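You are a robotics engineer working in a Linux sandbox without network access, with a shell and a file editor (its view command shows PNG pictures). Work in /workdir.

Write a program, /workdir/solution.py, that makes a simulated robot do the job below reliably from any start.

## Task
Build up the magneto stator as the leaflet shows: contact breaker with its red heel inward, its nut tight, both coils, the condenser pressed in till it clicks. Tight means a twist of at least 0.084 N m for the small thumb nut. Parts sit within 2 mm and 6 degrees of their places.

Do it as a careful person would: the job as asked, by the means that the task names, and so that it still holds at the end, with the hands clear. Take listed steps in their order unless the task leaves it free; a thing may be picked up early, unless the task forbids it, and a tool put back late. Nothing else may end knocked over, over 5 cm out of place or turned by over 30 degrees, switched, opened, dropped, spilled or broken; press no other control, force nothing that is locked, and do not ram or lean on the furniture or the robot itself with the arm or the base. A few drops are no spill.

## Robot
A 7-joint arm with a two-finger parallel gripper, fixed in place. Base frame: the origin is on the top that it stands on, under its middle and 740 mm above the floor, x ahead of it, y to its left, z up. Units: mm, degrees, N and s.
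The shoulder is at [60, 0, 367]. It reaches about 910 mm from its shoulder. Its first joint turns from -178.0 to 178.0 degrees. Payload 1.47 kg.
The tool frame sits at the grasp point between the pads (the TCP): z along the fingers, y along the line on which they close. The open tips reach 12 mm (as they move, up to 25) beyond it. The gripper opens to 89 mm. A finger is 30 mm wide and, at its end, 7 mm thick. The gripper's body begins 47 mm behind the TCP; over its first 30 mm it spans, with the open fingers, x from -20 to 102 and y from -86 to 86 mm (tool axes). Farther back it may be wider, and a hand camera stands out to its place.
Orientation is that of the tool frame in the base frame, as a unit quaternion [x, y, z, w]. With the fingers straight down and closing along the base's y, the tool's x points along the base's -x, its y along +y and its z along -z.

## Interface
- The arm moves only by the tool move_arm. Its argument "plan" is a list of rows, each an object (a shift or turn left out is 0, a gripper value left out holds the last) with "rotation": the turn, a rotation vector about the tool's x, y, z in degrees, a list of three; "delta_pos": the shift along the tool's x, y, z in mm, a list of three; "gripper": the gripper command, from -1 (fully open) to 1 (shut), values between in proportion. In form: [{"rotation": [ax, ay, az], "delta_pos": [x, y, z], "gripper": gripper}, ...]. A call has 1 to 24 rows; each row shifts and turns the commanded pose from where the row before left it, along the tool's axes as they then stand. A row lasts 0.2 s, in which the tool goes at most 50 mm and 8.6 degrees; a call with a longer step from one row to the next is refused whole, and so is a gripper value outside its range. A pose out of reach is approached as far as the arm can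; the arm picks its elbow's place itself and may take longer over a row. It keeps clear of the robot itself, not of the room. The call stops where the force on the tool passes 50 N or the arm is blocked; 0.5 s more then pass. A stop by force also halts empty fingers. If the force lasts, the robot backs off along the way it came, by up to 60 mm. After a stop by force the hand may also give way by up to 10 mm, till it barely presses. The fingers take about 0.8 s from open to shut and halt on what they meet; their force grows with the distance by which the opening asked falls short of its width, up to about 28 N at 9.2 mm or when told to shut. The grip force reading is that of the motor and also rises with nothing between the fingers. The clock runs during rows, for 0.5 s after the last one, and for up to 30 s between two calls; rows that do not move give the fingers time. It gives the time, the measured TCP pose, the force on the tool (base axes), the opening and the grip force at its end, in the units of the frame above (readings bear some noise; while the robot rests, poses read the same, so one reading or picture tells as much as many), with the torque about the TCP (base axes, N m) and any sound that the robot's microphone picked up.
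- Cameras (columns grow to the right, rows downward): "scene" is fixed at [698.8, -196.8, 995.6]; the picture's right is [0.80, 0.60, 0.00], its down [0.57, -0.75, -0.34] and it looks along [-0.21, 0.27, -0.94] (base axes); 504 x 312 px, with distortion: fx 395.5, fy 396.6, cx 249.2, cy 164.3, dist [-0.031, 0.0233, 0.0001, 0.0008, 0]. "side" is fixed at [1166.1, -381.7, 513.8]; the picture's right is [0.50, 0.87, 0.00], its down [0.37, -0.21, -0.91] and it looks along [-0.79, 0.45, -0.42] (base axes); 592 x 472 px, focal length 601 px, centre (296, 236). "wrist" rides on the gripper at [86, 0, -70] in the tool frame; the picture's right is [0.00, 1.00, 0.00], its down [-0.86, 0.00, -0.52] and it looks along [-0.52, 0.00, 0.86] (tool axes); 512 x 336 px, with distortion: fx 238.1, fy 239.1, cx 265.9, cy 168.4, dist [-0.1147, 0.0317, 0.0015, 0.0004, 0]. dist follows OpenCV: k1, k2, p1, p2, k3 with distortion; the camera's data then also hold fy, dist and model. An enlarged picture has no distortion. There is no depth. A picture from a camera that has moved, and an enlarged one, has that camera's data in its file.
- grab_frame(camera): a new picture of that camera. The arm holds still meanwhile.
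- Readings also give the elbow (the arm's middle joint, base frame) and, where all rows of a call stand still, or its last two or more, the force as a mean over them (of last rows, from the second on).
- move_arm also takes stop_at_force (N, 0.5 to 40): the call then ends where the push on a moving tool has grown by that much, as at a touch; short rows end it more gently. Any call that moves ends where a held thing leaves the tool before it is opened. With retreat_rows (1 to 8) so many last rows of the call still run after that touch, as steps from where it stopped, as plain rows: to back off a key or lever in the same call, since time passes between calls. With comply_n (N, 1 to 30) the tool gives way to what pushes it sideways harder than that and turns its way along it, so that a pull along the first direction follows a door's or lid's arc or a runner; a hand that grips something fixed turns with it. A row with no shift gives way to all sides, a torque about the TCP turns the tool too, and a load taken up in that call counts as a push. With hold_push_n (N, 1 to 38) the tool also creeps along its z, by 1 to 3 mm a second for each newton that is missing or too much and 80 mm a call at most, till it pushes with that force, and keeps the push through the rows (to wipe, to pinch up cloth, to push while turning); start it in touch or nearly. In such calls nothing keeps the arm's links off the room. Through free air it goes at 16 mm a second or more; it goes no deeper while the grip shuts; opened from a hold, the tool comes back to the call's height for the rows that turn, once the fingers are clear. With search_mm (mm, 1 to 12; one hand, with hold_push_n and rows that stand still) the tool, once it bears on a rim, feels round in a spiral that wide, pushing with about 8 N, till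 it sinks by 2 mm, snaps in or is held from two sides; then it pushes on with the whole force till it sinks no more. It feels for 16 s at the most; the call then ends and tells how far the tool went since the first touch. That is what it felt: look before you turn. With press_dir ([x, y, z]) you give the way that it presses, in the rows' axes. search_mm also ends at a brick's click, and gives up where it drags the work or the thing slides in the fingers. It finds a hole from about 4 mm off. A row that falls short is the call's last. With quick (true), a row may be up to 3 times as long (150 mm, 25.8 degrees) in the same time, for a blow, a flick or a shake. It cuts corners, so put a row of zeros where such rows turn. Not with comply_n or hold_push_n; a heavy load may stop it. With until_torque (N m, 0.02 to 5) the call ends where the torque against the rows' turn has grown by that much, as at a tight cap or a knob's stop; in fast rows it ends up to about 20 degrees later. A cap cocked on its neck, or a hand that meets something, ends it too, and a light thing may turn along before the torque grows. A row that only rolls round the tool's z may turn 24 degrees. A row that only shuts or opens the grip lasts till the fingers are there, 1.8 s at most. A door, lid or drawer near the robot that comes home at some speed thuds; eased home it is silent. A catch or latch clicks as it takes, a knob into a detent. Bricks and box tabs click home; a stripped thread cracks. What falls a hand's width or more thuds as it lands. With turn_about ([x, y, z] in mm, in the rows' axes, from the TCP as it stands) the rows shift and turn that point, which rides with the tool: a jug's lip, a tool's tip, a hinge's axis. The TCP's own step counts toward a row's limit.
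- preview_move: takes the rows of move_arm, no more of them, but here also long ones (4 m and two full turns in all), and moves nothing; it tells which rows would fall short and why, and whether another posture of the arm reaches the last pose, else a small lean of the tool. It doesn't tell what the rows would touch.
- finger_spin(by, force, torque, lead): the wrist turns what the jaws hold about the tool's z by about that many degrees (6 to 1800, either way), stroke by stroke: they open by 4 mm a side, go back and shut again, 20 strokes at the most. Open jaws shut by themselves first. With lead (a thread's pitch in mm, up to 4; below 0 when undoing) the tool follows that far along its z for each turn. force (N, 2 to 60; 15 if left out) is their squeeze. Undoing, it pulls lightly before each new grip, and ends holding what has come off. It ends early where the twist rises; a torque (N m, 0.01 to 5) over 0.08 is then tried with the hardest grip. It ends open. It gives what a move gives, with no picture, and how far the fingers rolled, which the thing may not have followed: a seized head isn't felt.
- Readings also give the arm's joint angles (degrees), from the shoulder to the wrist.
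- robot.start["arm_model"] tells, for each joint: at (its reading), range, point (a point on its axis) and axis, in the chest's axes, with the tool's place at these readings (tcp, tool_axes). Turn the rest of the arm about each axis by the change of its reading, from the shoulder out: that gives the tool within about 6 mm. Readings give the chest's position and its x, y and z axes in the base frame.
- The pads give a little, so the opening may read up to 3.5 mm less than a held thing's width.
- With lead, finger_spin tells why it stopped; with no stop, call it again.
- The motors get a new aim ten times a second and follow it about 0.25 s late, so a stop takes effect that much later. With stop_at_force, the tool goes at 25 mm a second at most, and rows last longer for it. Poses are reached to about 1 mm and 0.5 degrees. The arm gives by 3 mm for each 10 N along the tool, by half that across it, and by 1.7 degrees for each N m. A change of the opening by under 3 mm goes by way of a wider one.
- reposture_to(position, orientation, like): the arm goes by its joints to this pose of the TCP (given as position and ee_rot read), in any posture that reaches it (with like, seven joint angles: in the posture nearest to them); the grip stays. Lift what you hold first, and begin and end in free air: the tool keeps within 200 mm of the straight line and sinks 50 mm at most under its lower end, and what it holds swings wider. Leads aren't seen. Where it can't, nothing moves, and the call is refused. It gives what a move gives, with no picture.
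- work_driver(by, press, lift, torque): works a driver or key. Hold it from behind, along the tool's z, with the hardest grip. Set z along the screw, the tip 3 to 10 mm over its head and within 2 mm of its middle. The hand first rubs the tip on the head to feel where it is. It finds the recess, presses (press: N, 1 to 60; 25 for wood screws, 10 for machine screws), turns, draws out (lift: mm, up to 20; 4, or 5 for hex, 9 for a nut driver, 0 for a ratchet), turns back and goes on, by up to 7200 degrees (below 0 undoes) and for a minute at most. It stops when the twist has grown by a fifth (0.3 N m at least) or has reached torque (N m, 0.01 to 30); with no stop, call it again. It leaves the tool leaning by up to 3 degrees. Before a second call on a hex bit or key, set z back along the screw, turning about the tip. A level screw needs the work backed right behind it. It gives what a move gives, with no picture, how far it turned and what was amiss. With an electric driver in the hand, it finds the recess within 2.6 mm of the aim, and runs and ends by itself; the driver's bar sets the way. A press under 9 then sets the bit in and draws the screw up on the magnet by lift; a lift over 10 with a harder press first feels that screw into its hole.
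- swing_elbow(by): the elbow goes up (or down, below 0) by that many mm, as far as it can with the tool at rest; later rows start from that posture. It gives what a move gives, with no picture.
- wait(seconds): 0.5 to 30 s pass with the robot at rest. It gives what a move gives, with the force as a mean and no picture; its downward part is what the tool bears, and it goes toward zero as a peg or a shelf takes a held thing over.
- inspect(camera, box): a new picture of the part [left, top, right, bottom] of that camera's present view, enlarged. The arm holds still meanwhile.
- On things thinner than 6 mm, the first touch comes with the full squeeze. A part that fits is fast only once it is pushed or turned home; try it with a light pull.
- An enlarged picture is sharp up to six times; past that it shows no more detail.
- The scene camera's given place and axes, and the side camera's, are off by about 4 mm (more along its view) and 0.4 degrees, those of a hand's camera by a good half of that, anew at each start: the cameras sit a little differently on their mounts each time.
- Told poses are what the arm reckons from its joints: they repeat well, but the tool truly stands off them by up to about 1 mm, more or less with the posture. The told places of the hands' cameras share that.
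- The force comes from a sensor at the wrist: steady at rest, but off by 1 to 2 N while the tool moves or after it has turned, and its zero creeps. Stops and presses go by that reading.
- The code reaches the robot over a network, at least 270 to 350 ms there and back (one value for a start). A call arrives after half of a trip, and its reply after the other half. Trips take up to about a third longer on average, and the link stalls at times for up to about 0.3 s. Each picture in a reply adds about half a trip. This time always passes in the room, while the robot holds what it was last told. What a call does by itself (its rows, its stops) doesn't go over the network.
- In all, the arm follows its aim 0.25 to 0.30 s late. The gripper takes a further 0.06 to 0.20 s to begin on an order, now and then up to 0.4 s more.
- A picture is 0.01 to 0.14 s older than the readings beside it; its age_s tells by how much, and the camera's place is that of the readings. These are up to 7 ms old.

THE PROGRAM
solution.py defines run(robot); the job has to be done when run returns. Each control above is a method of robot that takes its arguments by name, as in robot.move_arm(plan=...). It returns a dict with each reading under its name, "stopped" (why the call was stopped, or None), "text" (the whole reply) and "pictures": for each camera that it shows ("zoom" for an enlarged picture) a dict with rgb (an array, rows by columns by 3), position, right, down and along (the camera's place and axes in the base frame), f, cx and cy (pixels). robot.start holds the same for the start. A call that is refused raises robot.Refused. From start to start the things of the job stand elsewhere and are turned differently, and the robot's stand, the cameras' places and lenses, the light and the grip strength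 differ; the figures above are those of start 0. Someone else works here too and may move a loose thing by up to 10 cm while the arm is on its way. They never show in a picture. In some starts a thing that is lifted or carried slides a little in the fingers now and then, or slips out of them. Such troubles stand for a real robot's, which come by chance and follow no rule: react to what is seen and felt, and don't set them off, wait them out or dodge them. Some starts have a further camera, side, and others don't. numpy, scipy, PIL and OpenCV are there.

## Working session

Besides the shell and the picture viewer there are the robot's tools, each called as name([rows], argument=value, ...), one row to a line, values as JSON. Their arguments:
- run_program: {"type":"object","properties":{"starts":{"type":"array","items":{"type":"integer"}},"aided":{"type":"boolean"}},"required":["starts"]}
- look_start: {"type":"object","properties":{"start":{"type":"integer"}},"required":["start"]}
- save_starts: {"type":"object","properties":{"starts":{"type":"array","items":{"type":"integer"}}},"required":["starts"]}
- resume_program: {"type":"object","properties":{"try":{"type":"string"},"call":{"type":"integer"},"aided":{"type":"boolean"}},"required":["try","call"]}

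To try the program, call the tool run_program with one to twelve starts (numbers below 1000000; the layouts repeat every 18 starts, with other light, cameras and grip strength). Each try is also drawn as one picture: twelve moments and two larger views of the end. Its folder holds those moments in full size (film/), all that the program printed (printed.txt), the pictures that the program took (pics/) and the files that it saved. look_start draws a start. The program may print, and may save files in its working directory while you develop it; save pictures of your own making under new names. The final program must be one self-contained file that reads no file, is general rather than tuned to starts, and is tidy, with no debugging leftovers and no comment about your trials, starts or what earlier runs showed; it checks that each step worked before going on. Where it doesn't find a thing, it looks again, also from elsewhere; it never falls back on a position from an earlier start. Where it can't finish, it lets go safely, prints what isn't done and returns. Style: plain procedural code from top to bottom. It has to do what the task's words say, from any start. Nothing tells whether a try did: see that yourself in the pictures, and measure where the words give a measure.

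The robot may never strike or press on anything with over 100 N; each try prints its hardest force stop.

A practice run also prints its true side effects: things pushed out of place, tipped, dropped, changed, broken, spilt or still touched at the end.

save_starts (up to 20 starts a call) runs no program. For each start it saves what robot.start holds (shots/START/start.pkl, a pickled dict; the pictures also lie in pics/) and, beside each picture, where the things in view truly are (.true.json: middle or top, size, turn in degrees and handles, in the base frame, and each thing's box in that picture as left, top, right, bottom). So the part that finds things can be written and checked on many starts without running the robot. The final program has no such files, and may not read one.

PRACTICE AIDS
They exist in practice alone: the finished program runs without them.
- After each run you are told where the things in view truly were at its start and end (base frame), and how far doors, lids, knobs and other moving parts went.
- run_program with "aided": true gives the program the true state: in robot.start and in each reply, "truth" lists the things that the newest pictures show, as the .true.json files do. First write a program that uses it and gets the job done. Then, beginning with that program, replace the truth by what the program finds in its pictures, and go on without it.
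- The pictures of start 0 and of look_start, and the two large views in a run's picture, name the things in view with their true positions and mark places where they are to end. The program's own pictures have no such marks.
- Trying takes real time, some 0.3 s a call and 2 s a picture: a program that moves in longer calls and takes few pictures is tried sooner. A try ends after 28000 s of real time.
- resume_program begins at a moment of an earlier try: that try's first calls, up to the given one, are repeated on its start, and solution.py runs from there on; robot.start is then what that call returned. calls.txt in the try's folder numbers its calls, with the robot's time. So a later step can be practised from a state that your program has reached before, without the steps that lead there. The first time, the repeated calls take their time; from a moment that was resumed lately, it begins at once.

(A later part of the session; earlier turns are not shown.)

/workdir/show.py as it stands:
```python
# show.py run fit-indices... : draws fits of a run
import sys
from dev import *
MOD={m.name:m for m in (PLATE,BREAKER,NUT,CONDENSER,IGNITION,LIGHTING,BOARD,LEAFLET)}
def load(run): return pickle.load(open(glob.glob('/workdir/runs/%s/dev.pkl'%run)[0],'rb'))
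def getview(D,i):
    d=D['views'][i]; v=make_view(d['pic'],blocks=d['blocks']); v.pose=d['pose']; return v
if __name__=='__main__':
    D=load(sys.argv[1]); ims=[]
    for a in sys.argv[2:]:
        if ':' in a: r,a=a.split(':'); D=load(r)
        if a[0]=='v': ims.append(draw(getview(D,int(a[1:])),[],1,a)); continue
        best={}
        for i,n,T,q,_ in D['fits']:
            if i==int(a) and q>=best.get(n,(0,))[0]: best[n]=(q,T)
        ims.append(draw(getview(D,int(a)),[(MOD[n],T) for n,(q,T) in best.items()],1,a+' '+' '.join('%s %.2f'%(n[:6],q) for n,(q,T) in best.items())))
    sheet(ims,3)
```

run_program(starts=[0,1,2,3,4,6,7,9,10,11,12,15], aided=true)

```text
start 0: the program ran to its end; ended at 231 s after 152 calls; force stops 0; side effects: none; picture: runs/020_start0/film.png
truly, at the start (base frame, mm): stator plate middle [507.0, -23.0, 26.0], turned 74.0 degrees; ignition coil middle [183.0, 130.0, 30.0], turned 158.0 degrees; lighting coil middle [748.0, 148.0, 30.0], turned 160.0 degrees; contact breaker middle [296.0, 50.0, 32.0], turned 9.0 degrees; small thumb nut middle [295.0, 123.0, 31.0], turned 1.0 degrees; condenser middle [646.0, 71.0, 34.0], turned 173.0 degrees; stator parts board middle [261.0, 82.0, 14.0], turned 2.0 degrees
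truly, at the end (base frame, mm): stator plate middle [507.0, -23.0, 26.0], turned 74.0 degrees; ignition coil middle [204.0, 135.0, 30.0], turned 1.0 degrees; lighting coil middle [556.0, 93.0, 10.0], turned 105.0 degrees; contact breaker middle [326.0, 38.0, 25.0], turned 13.0 degrees; small thumb nut middle [315.0, 112.0, 31.0], turned -13.0 degrees; condenser middle [511.0, 4.0, 45.0], turned -157.0 degrees; stator fittings board middle [719.0, 107.0, 10.0], turned -13.0 degrees; stator leaflet middle [435.0, 336.0, 133.0], turned 2.0 degrees; stator parts board middle [261.0, 82.0, 14.0], turned 2.0 degrees

start 1: the program ran to its end; ended at 213 s after 138 calls; force stops 0; side effects: none; picture: runs/020_start1/film.png
truly, at the start (base frame, mm): stator plate middle [453.0, 218.0, 26.0], turned 8.0 degrees; ignition coil middle [192.0, 194.0, 30.0], turned 67.0 degrees; lighting coil middle [709.0, 238.0, 30.0], turned 12.0 degrees; contact breaker middle [287.0, 218.0, 32.0], turned 25.0 degrees; small thumb nut middle [267.0, 287.0, 31.0], turned 17.0 degrees; condenser middle [692.0, 321.0, 34.0], turned -23.0 degrees; stator leaflet middle [533.0, 512.0, 133.0], turned -10.0 degrees; stator parts board middle [245.0, 239.0, 14.0], turned 17.0 degrees; stator fittings board middle [690.0, 257.0, 10.0], turned 5.0 degrees
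truly, at the end (base frame, mm): stator plate middle [453.0, 218.0, 26.0], turned 8.0 degrees; ignition coil middle [224.0, 183.0, 30.0], turned 173.0 degrees; lighting coil middle [533.0, 243.0, 10.0], turned 15.0 degrees; contact breaker middle [285.0, 216.0, 32.0], turned 27.0 degrees; small thumb nut middle [333.0, 256.0, 31.0], turned 5.0 degrees; condenser middle [583.0, 172.0, 9.0], turned -64.0 degrees; stator fittings board middle [690.0, 257.0, 10.0], turned 5.0 degrees; stator leaflet middle [533.0, 512.0, 133.0], turned -10.0 degrees; stator parts board middle [245.0, 239.0, 14.0], turned 17.0 degrees

start 2: the program ran to its end; ended at 205 s after 130 calls; force stops 0; side effects: none; picture: runs/020_start2/film.png
truly, at the start (base frame, mm): stator plate middle [452.0, 175.0, 26.0], turned 112.0 degrees; ignition coil middle [153.0, 247.0, 30.0], turned 113.0 degrees; lighting coil middle [711.0, 306.0, 30.0], turned -3.0 degrees; contact breaker middle [242.0, 213.0, 32.0], turned 2.0 degrees; small thumb nut middle [250.0, 285.0, 31.0], turned -6.0 degrees; condenser middle [671.0, 225.0, 34.0], turned 1.0 degrees; stator leaflet middle [505.0, 516.0, 133.0], turned -9.0 degrees; stator parts board middle [211.0, 249.0, 14.0], turned -6.0 degrees
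truly, at the end (base frame, mm): stator plate middle [452.0, 175.0, 26.0], turned 112.0 degrees; ignition coil middle [174.0, 255.0, 30.0], turned 113.0 degrees; lighting coil middle [605.0, 281.0, 30.0], turned 51.0 degrees; contact breaker middle [325.0, 173.0, 5.0], turned -121.0 degrees; small thumb nut middle [281.0, 271.0, 31.0], turned 6.0 degrees; condenser middle [589.0, 207.0, 34.0], turned 38.0 degrees; stator fittings board middle [676.0, 260.0, 10.0], turned -3.0 degrees; stator leaflet middle [505.0, 516.0, 133.0], turned -9.0 degrees; stator parts board middle [211.0, 249.0, 14.0], turned -6.0 degrees

start 3: the program ran to its end; ended at 215 s after 147 calls; force stops 0; side effects: none; picture: runs/020_start3/film.png
truly, at the start (base frame, mm): stator plate middle [510.0, 131.0, 26.0], turned 58.0 degrees; ignition coil middle [215.0, 234.0, 30.0], turned -36.0 degrees; lighting coil middle [785.0, 259.0, 30.0], turned 80.0 degrees; contact breaker middle [303.0, 150.0, 32.0], turned -6.0 degrees; small thumb nut middle [321.0, 220.0, 31.0], turned -14.0 degrees; condenser middle [732.0, 156.0, 34.0], turned -19.0 degrees
truly, at the end (base frame, mm): stator plate middle [510.0, 131.0, 26.0], turned 58.0 degrees; ignition coil middle [252.0, 230.0, 30.0], turned -54.0 degrees; lighting coil middle [687.0, 214.0, 33.0], turned 2.0 degrees; contact breaker middle [422.0, 130.0, 5.0], turned 36.0 degrees; small thumb nut middle [321.0, 221.0, 31.0], turned -11.0 degrees; condenser middle [610.0, 215.0, 9.0], turned 11.0 degrees; stator fittings board middle [751.0, 198.0, 10.0], turned -10.0 degrees; stator leaflet middle [400.0, 437.0, 133.0], turned 2.0 degrees; stator parts board middle [277.0, 190.0, 14.0], turned -14.0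 degrees

start 4: the program ran to its end; ended at 233 s after 155 calls; force stops 0; side effects: none; picture: runs/020_start4/film.png
truly, at the start (base frame, mm): stator plate middle [517.0, 103.0, 26.0], turned -76.0 degrees; ignition coil middle [269.0, 117.0, 30.0], turned 148.0 degrees; lighting coil middle [722.0, 91.0, 30.0], turned -5.0 degrees; contact breaker middle [297.0, 44.0, 32.0], turned -12.0 degrees; small thumb nut middle [322.0, 112.0, 31.0], turned -20.0 degrees; condenser middle [628.0, 18.0, 34.0], turned 131.0 degrees
truly, at the end (base frame, mm): stator plate middle [497.0, 23.0, 26.0], turned -76.0 degrees; ignition coil middle [411.0, 108.0, 13.0], turned 104.0 degrees; lighting coil middle [625.0, 52.0, 30.0], turned -44.0 degrees; contact breaker middle [409.0, -5.0, 12.0], turned -48.0 degrees; small thumb nut middle [371.0, 79.0, 31.0], turned 4.0 degrees; condenser middle [592.0, 220.0, 9.0], turned -90.0 degrees; stator fittings board middle [708.0, 90.0, 10.0], turned 3.0 degrees; stator leaflet middle [431.0, 327.0, 133.0], turned 0.0 degrees; stator parts board middle [276.0, 87.0, 14.0], turned -20.0 degrees

start 6: the program ran to its end; ended at 239 s after 162 calls; force stops 0; side effects: none; picture: runs/020_start6/film.png
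truly, at the start (base frame, mm): stator plate middle [516.0, 74.0, 26.0], turned -169.0 degrees; ignition coil middle [272.0, 79.0, 30.0], turned 17.0 degrees; lighting coil middle [688.0, 115.0, 30.0], turned -107.0 degrees; contact breaker middle [322.0, 13.0, 32.0], turned -4.0 degrees; small thumb nut middle [338.0, 84.0, 31.0], turned -12.0 degrees; condenser middle [638.0, -20.0, 34.0], turned 80.0 degrees; stator leaflet middle [531.0, 307.0, 133.0], turned 10.0 degrees
truly, at the end (base frame, mm): stator plate middle [516.0, 74.0, 26.0], turned -169.0 degrees; ignition coil middle [433.0, 62.0, 13.0], turned 172.0 degrees; lighting coil middle [653.0, 204.0, 10.0], turned 114.0 degrees; contact breaker middle [321.0, 12.0, 32.0], turned -7.0 degrees; small thumb nut middle [346.0, 86.0, 31.0], turned -18.0 degrees; condenser middle [506.0, -53.0, 9.0], turned -45.0 degrees; stator leaflet middle [531.0, 307.0, 133.0], turned 10.0 degrees; stator fittings board middle [725.0, 49.0, 10.0], turned -6.0 degrees; stator parts board middle [295.0, 52.0, 14.0], turned -12.0 degrees

start 7: the program ran to its end; ended at 222 s after 148 calls; force stops 0; side effects: none; picture: runs/020_start7/film.png
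truly, at the start (base frame, mm): stator plate middle [192.0, 439.0, 26.0], turned -93.0 degrees; ignition coil middle [254.0, 711.0, 30.0], turned -37.0 degrees; lighting coil middle [295.0, 159.0, 30.0], turned 176.0 degrees; contact breaker middle [190.0, 644.0, 32.0], turned -110.0 degrees; small thumb nut middle [254.0, 609.0, 31.0], turned -118.0 degrees; condenser middle [236.0, 136.0, 34.0], turned -78.0 degrees; stator leaflet middle [502.0, 330.0, 133.0], turned -88.0 degrees; stator fittings board middle [248.0, 205.0, 10.0], turned -104.0 degrees
truly, at the end (base frame, mm): stator plate middle [192.0, 439.0, 26.0], turned -93.0 degrees; ignition coil middle [193.0, 531.0, 10.0], turned 90.0 degrees; lighting coil middle [237.0, 295.0, 30.0], turned -146.0 degrees; contact breaker middle [192.0, 645.0, 32.0], turned -135.0 degrees; small thumb nut middle [254.0, 610.0, 31.0], turned -111.0 degrees; condenser middle [281.0, 219.0, 34.0], turned -86.0 degrees; stator fittings board middle [248.0, 205.0, 10.0], turned -104.0 degrees; stator leaflet middle [502.0, 330.0, 133.0], turned -88.0 degrees; stator parts board middle [234.0, 659.0, 14.0], turned -118.0 degrees

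start 9: the program ran to its end; ended at 227 s after 143 calls; force stops 0; side effects: none; picture: runs/020_start9/film.png
truly, at the start (base frame, mm): stator plate middle [508.0, 132.0, 26.0], turned -170.0 degrees; ignition coil middle [235.0, 140.0, 30.0], turned -55.0 degrees; lighting coil middle [786.0, 61.0, 30.0], turned -86.0 degrees; contact breaker middle [312.0, 86.0, 32.0], turned 4.0 degrees; small thumb nut middle [317.0, 158.0, 31.0], turned -4.0 degrees; condenser middle [669.0, 164.0, 34.0], turned 10.0 degrees
truly, at the end (base frame, mm): stator plate middle [508.0, 132.0, 26.0], turned -170.0 degrees; ignition coil middle [417.0, 137.0, 10.0], turned -18.0 degrees; lighting coil middle [596.0, 115.0, 10.0], turned 17.0 degrees; contact breaker middle [313.0, 85.0, 32.0], turned 4.0 degrees; small thumb nut middle [356.0, 159.0, 31.0], turned 8.0 degrees; condenser middle [590.0, -166.0, 9.0], turned 96.0 degrees; stator fittings board middle [736.0, 102.0, 10.0], turned -8.0 degrees; stator leaflet middle [456.0, 359.0, 133.0], turned 3.0 degrees; stator parts board middle [280.0, 120.0, 14.0], turned -4.0 degrees

start 10: the program ran to its end; ended at 253 s after 162 calls; force stops 0; side effects: none; picture: runs/020_start10/film.png
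truly, at the start (base frame, mm): stator plate middle [463.0, 107.0, 26.0], turned -16.0 degrees; ignition coil middle [211.0, 280.0, 30.0], turned 80.0 degrees; lighting coil middle [666.0, 173.0, 30.0], turned -83.0 degrees; contact breaker middle [288.0, 170.0, 32.0], turned 0.0 degrees; small thumb nut middle [299.0, 242.0, 31.0], turned -8.0 degrees; condenser middle [765.0, 169.0, 34.0], turned 37.0 degrees
truly, at the end (base frame, mm): stator plate middle [463.0, 107.0, 26.0], turned -16.0 degrees; ignition coil middle [210.0, 289.0, 30.0], turned 83.0 degrees; lighting coil middle [673.0, 158.0, 30.0], turned -65.0 degrees; contact breaker middle [333.0, 144.0, 25.0], turned -3.0 degrees; small thumb nut middle [436.0, 105.0, 42.0], turned -70.0 degrees; condenser middle [635.0, 72.0, 9.0], turned -18.0 degrees; stator fittings board middle [679.0, 219.0, 10.0], turned 1.0 degrees; stator leaflet middle [398.0, 427.0, 133.0], turned 2.0 degrees; stator parts board middle [259.0, 207.0, 14.0], turned -8.0 degrees

start 11: the program ran to its end; ended at 214 s after 135 calls; force stops 0; side effects: none; picture: runs/020_start11/film.png
truly, at the start (base frame, mm): stator plate middle [517.0, 153.0, 26.0], turned -6.0 degrees; ignition coil middle [217.0, 240.0, 30.0], turned -177.0 degrees; lighting coil middle [724.0, 247.0, 30.0], turned 97.0 degrees; contact breaker middle [289.0, 147.0, 32.0], turned -1.0 degrees; small thumb nut middle [301.0, 218.0, 31.0], turned -9.0 degrees; condenser middle [683.0, 156.0, 34.0], turned -116.0 degrees; stator parts board middle [260.0, 184.0, 14.0], turned -9.0 degrees; stator leaflet middle [452.0, 427.0, 133.0], turned -6.0 degrees
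truly, at the end (base frame, mm): stator plate middle [517.0, 153.0, 26.0], turned -6.0 degrees; ignition coil middle [338.0, 203.0, 33.0], turned -19.0 degrees; lighting coil middle [724.0, 252.0, 30.0], turned 94.0 degrees; contact breaker middle [338.0, 143.0, 25.0], turned -2.0 degrees; small thumb nut middle [358.0, 193.0, 31.0], turned -32.0 degrees; condenser middle [565.0, 263.0, 9.0], turned -12.0 degrees; stator fittings board middle [745.0, 198.0, 10.0], turned 6.0 degrees; stator leaflet middle [452.0, 427.0, 133.0], turned -6.0 degrees; stator parts board middle [260.0, 184.0, 14.0], turned -9.0 degrees

start 12: the program ran to its end; ended at 207 s after 139 calls; force stops 0; side effects: none; picture: runs/020_start12/film.png
truly, at the start (base frame, mm): stator plate middle [469.0, 100.0, 26.0], turned -107.0 degrees; ignition coil middle [259.0, 340.0, 30.0], turned -85.0 degrees; lighting coil middle [740.0, 258.0, 30.0], turned 133.0 degrees; contact breaker middle [249.0, 232.0, 32.0], turned 12.0 degrees; small thumb nut middle [245.0, 305.0, 31.0], turned 4.0 degrees; condenser middle [633.0, 304.0, 34.0], turned 65.0 degrees; stator fittings board middle [707.0, 247.0, 10.0], turned -15.0 degrees; stator parts board middle [212.0, 262.0, 14.0], turned 4.0 degrees
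truly, at the end (base frame, mm): stator plate middle [469.0, 100.0, 26.0], turned -107.0 degrees; ignition coil middle [416.0, 187.0, 15.0], turned -120.0 degrees; lighting coil middle [739.0, 257.0, 30.0], turned 133.0 degrees; contact breaker middle [402.0, 130.0, 5.0], turned -39.0 degrees; small thumb nut middle [271.0, 275.0, 31.0], turned 29.0 degrees; condenser middle [508.0, 261.0, 14.0], turned 40.0 degrees; stator fittings board middle [707.0, 247.0, 10.0], turned -15.0 degrees; stator leaflet middle [360.0, 493.0, 133.0], turned 0.0 degrees

start 15: the program ran to its end; ended at 251 s after 162 calls; force stops 0; side effects: none; picture: runs/020_start15/film.png
truly, at the start (base frame, mm): stator plate middle [466.0, 131.0, 26.0], turned 101.0 degrees; ignition coil middle [211.0, 10.0, 30.0], turned 119.0 degrees; lighting coil middle [701.0, 90.0, 30.0], turned 150.0 degrees; contact breaker middle [299.0, 64.0, 32.0], turned 24.0 degrees; small thumb nut middle [279.0, 134.0, 31.0], turned 16.0 degrees; condenser middle [614.0, 40.0, 34.0], turned -166.0 degrees; stator leaflet middle [449.0, 331.0, 133.0], turned -3.0 degrees; stator parts board middle [257.0, 86.0, 14.0], turned 16.0 degrees; stator fittings board middle [678.0, 99.0, 10.0], turned -8.0 degrees
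truly, at the end (base frame, mm): stator plate middle [466.0, 131.0, 26.0], turned 101.0 degrees; ignition coil middle [239.0, 21.0, 33.0], turned -96.0 degrees; lighting coil middle [558.0, 133.0, 23.0], turned 118.0 degrees; contact breaker middle [343.0, 84.0, 25.0], turned -148.0 degrees; small thumb nut middle [449.0, 155.0, 38.0], turned 31.0 degrees; condenser middle [494.0, 97.0, 45.0], turned -160.0 degrees; stator fittings board middle [678.0, 99.0, 10.0], turned -8.0 degrees; stator leaflet middle [449.0, 331.0, 133.0], turned -3.0 degrees; stator parts board middle [257.0, 86.0, 14.0], turned 16.0 degrees
```

```bash
cd /workdir; grep -E "FELL|TROUBLE" runs/020_*/dev.txt | cut -c10-150 | sed 's/.dev.txt//' | sort -k3,4 -s
```

```text
start7:[v36] FELL condenser (-1, 10) ([281.0, 219.0, 34.0], -86.0, 0, [20.0, 48.0])
start4:[v34] FELL condenser (1, 5) ([592.0, 220.0, 9.0], -90.0, 90, [-1.0, 19.0])
start6:[v32] FELL condenser (2, 6) ([506.0, -53.0, 9.0], -45.0, 90, [0.0, 19.0])
start12:[v34] FELL condenser (3, 11) ([508.0, 261.0, 14.0], 40.0, 0, [0.0, 28.0])
start2:[v28] FELL condenser (3, 11) ([589.0, 207.0, 34.0], 38.0, 0, [20.0, 48.0])
start10:[v32] FELL condenser (4, 13) ([635.0, 72.0, 9.0], -18.0, 90, [-3.0, 22.0])
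start11:[v28] FELL condenser (4, 7) ([565.0, 263.0, 9.0], -12.0, 90, [-1.0, 19.0])
start3:[v29] FELL condenser (4, 11) ([610.0, 215.0, 9.0], 11.0, 90, [-1.0, 20.0])
start1:[v28] FELL condenser (5, 11) ([583.0, 173.0, 9.0], -64.0, 90, [-3.0, 21.0])
start15:[v36] FELL condenser (5, 9) ([494.0, 97.0, 45.0], -160.0, 0, [31.0, 59.0])
start9:[v31] FELL condenser (5, 7) ([590.0, -166.0, 9.0], 96.0, 90, [0.0, 19.0])
start0:[v32] FELL condenser (6, 8) ([511.0, 4.0, 45.0], -157.0, 0, [31.0, 59.0])
start0:[v16] FELL contact breaker (1, 11) ([326.0, 38.0, 25.0], 13.0, 0, [20.0, 30.0])
start1:[v14] FELL contact breaker (-1, 8) ([285.0, 216.0, 32.0], 27.0, 0, [27.0, 37.0])
start10:[v16] FELL contact breaker (2, 8) ([333.0, 144.0, 25.0], -3.0, 0, [20.0, 30.0])
start11:[v14] FELL contact breaker (2, 10) ([338.0, 143.0, 25.0], -2.0, 0, [20.0, 30.0])
start12:[v20] FELL contact breaker (7, 10) ([402.0, 130.0, 5.0], -39.0, 0, [0.0, 10.0])
start15:[v16] FELL contact breaker (0, 9) ([343.0, 84.0, 25.0], -148.0, 180, [20.0, 30.0])
start2:[v14] FELL contact breaker (6, 11) ([325.0, 173.0, 5.0], -121.0, 0, [0.0, 10.0])
start3:[v16] FELL contact breaker (4, 10) ([422.0, 130.0, 5.0], 36.0, 0, [0.0, 10.0])
start4:[v18] FELL contact breaker (6, 8) ([409.0, -5.0, 12.0], -48.0, 90, [0.0, 24.0])
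start6:[v16] FELL contact breaker (-1, 9) ([321.0, 12.0, 32.0], -7.0, 0, [27.0, 37.0])
start7:[v16] FELL contact breaker (-1, 9) ([192.0, 645.0, 32.0], -135.0, 0, [27.0, 37.0])
start9:[v15] FELL contact breaker natural ([313.0, 85.0, 32.0], 4.0, 0, [27.0, 37.0])
start0:[v41] FELL ignition coil (1, 14) ([204.0, 135.0, 30.0], 1.0, 180, [20.0, 40.0])
start1:[v39] FELL ignition coil (1, 10) ([224.0, 183.0, 30.0], 173.0, 0, [20.0, 40.0])
start10:[v43] FELL ignition coil (0, 12) ([210.0, 289.0, 30.0], 83.0, 180, [20.0, 40.0])
start11:[v37] FELL ignition coil (4, 12) ([338.0, 203.0, 33.0], -19.0, 90, [20.0, 46.0])
start12:[v41] FELL ignition coil (3, 13) ([416.0, 187.0, 15.0], -120.0, 16, [-7.0, 37.0])
start15:[v43] FELL ignition coil (0, 11) ([239.0, 21.0, 33.0], -96.0, 90, [20.0, 46.0])
start2:[v37] FELL ignition coil natural ([174.0, 255.0, 30.0], 113.0, 0, [20.0, 40.0])
start3:[v40] FELL ignition coil (2, 13) ([252.0, 230.0, 30.0], -54.0, 0, [20.0, 40.0])
start4:[v43] FELL ignition coil (7, 10) ([411.0, 108.0, 13.0], 104.0, 90, [0.0, 26.0])
start6:[v41] FELL ignition coil (8, 12) ([433.0, 62.0, 13.0], 172.0, 90, [0.0, 26.0])
start7:[v45] FELL ignition coil (8, 11) ([193.0, 531.0, 10.0], 90.0, 0, [0.0, 20.0])
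start9:[v40] FELL ignition coil (8, 13) ([417.0, 137.0, 10.0], -18.0, 0, [0.0, 20.0])
start0:[v52] FELL lighting coil (8, 12) ([556.0, 93.0, 10.0], 105.0, 0, [0.0, 20.0])
start1:[v46] FELL lighting coil (5, 10) ([533.0, 243.0, 10.0], 15.0, 0, [0.0, 20.0])
start10:[v54] FELL lighting coil (-1, 9) ([673.0, 158.0, 30.0], -65.0, 0, [20.0, 40.0])
start11:[v45] FELL lighting coil natural ([724.0, 252.0, 30.0], 94.0, 0, [20.0, 40.0])
start12:[v49] FELL lighting coil natural ([739.0, 257.0, 30.0], 133.0, 0, [20.0, 40.0])
start15:[v54] FELL lighting coil (6, 11) ([558.0, 133.0, 23.0], 118.0, 4, [10.0, 36.0])
start2:[v44] FELL lighting coil (4, 12) ([605.0, 281.0, 30.0], 51.0, 0, [20.0, 40.0])
start3:[v47] FELL lighting coil (4, 12) ([687.0, 214.0, 33.0], 2.0, 90, [20.0, 46.0])
start4:[v52] FELL lighting coil (4, 10) ([625.0, 52.0, 30.0], -44.0, 0, [20.0, 40.0])
start6:[v52] FELL lighting coil (-1, 9) ([653.0, 204.0, 10.0], 114.0, 180, [0.0, 20.0])
start7:[v52] FELL lighting coil (6, 12) ([237.0, 295.0, 30.0], -146.0, 0, [20.0, 40.0])
start9:[v47] FELL lighting coil (10, 13) ([596.0, 115.0, 10.0], 17.0, 180, [0.0, 20.0])
start9:[v13] TROUBLE the contact breaker is not in the fingers
start2:[v35] TROUBLE the ignition coil sits badly in the fingers
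start11:[v43] TROUBLE the lighting coil has slipped out of the fingers
start12:[v47] TROUBLE the lighting coil is not in the fingers
start4:[v8] TROUBLE the plate has moved
start3:[v20] TROUBLE the thumb nut has slipped out of the fingers
start0:[v23] FELL thumb nut (0, 12) ([315.0, 112.0, 31.0], -13.0, 0, [20.0, 41.0])
start1:[v21] FELL thumb nut (3, 10) ([333.0, 256.0, 31.0], 5.0, 0, [20.0, 41.0])
start10:[v23] FELL thumb nut (8, 10) ([436.0, 105.0, 42.0], -70.0, 0, [31.0, 52.0])
start11:[v21] FELL thumb nut (2, 11) ([353.0, 196.0, 31.0], -28.0, 0, [20.0, 41.0])
start12:[v27] FELL thumb nut (1, 12) ([271.0, 275.0, 31.0], 29.0, 0, [20.0, 41.0])
start15:[v25] FELL thumb nut (7, 9) ([449.0, 155.0, 38.0], 31.0, 90, [29.0, 46.0])
start2:[v21] FELL thumb nut (1, 11) ([281.0, 271.0, 31.0], 6.0, 0, [20.0, 41.0])
start3:[v22] FELL thumb nut natural ([321.0, 221.0, 31.0], -11.0, 0, [20.0, 41.0])
start4:[v27] FELL thumb nut (2, 8) ([371.0, 79.0, 31.0], 4.0, 0, [20.0, 41.0])
start6:[v23] FELL thumb nut (0, 7) ([346.0, 86.0, 31.0], -18.0, 0, [20.0, 41.0])
start7:[v23] FELL thumb nut (-1, 9) ([254.0, 610.0, 31.0], -111.0, 0, [20.0, 41.0])
start9:[v22] FELL thumb nut (1, 8) ([356.0, 159.0, 31.0], 8.0, 0, [20.0, 41.0])
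```

```bash
cd /workdir
python3 show.py 020_start4 v36 v37 020_start6:v34 v35 020_start10:v34 020_start9:v33 020_start15:v27 v28 v18 020_start4:v20 v21 020_start15:v37
```

```text
(no output)
```

View /workdir/my/a.png

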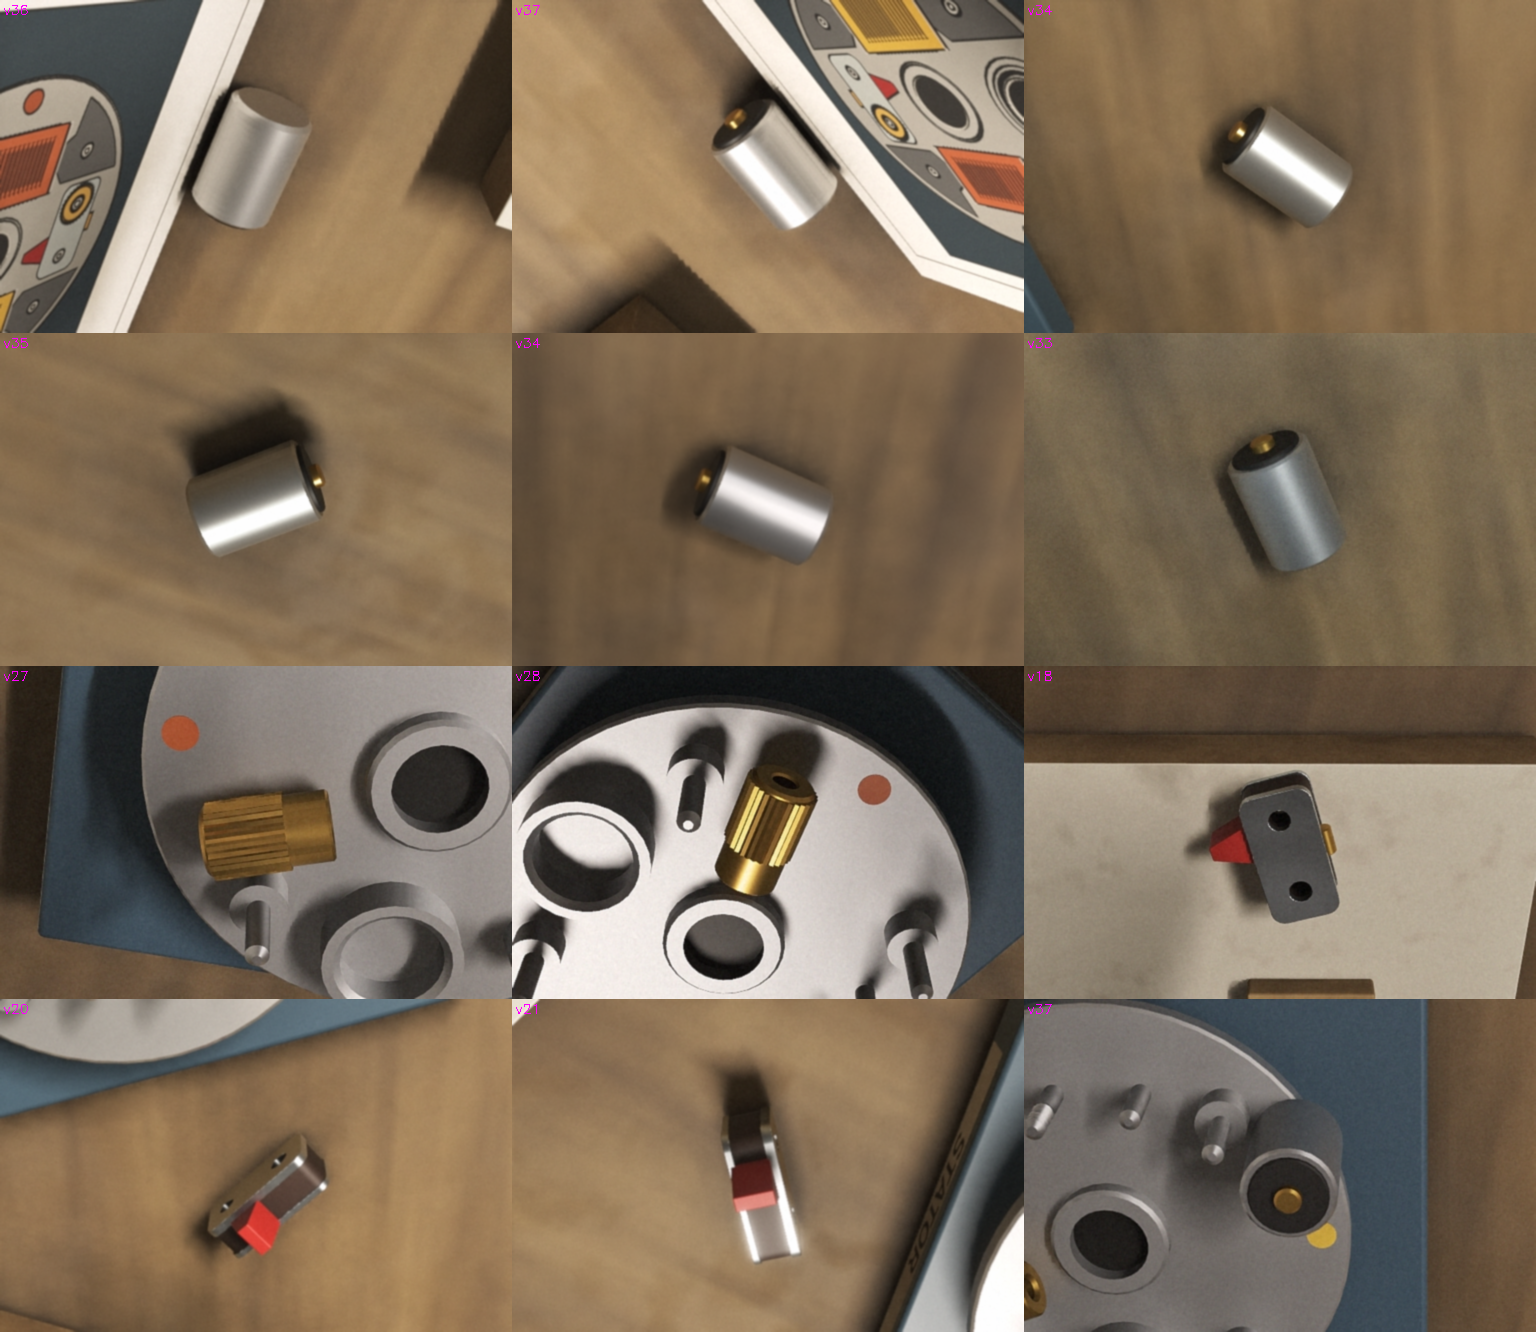

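```bash
cd /workdir; python3 show.py 020_start0 v43 v44 020_start9:v49 020_start11:v39 v40 020_start4:v45 020_start6:v43 020_start3:v49 020_start15:v45 v56 020_start12:v43 v44; cp my/a.png my/b.png
```

```text
(no output)
```

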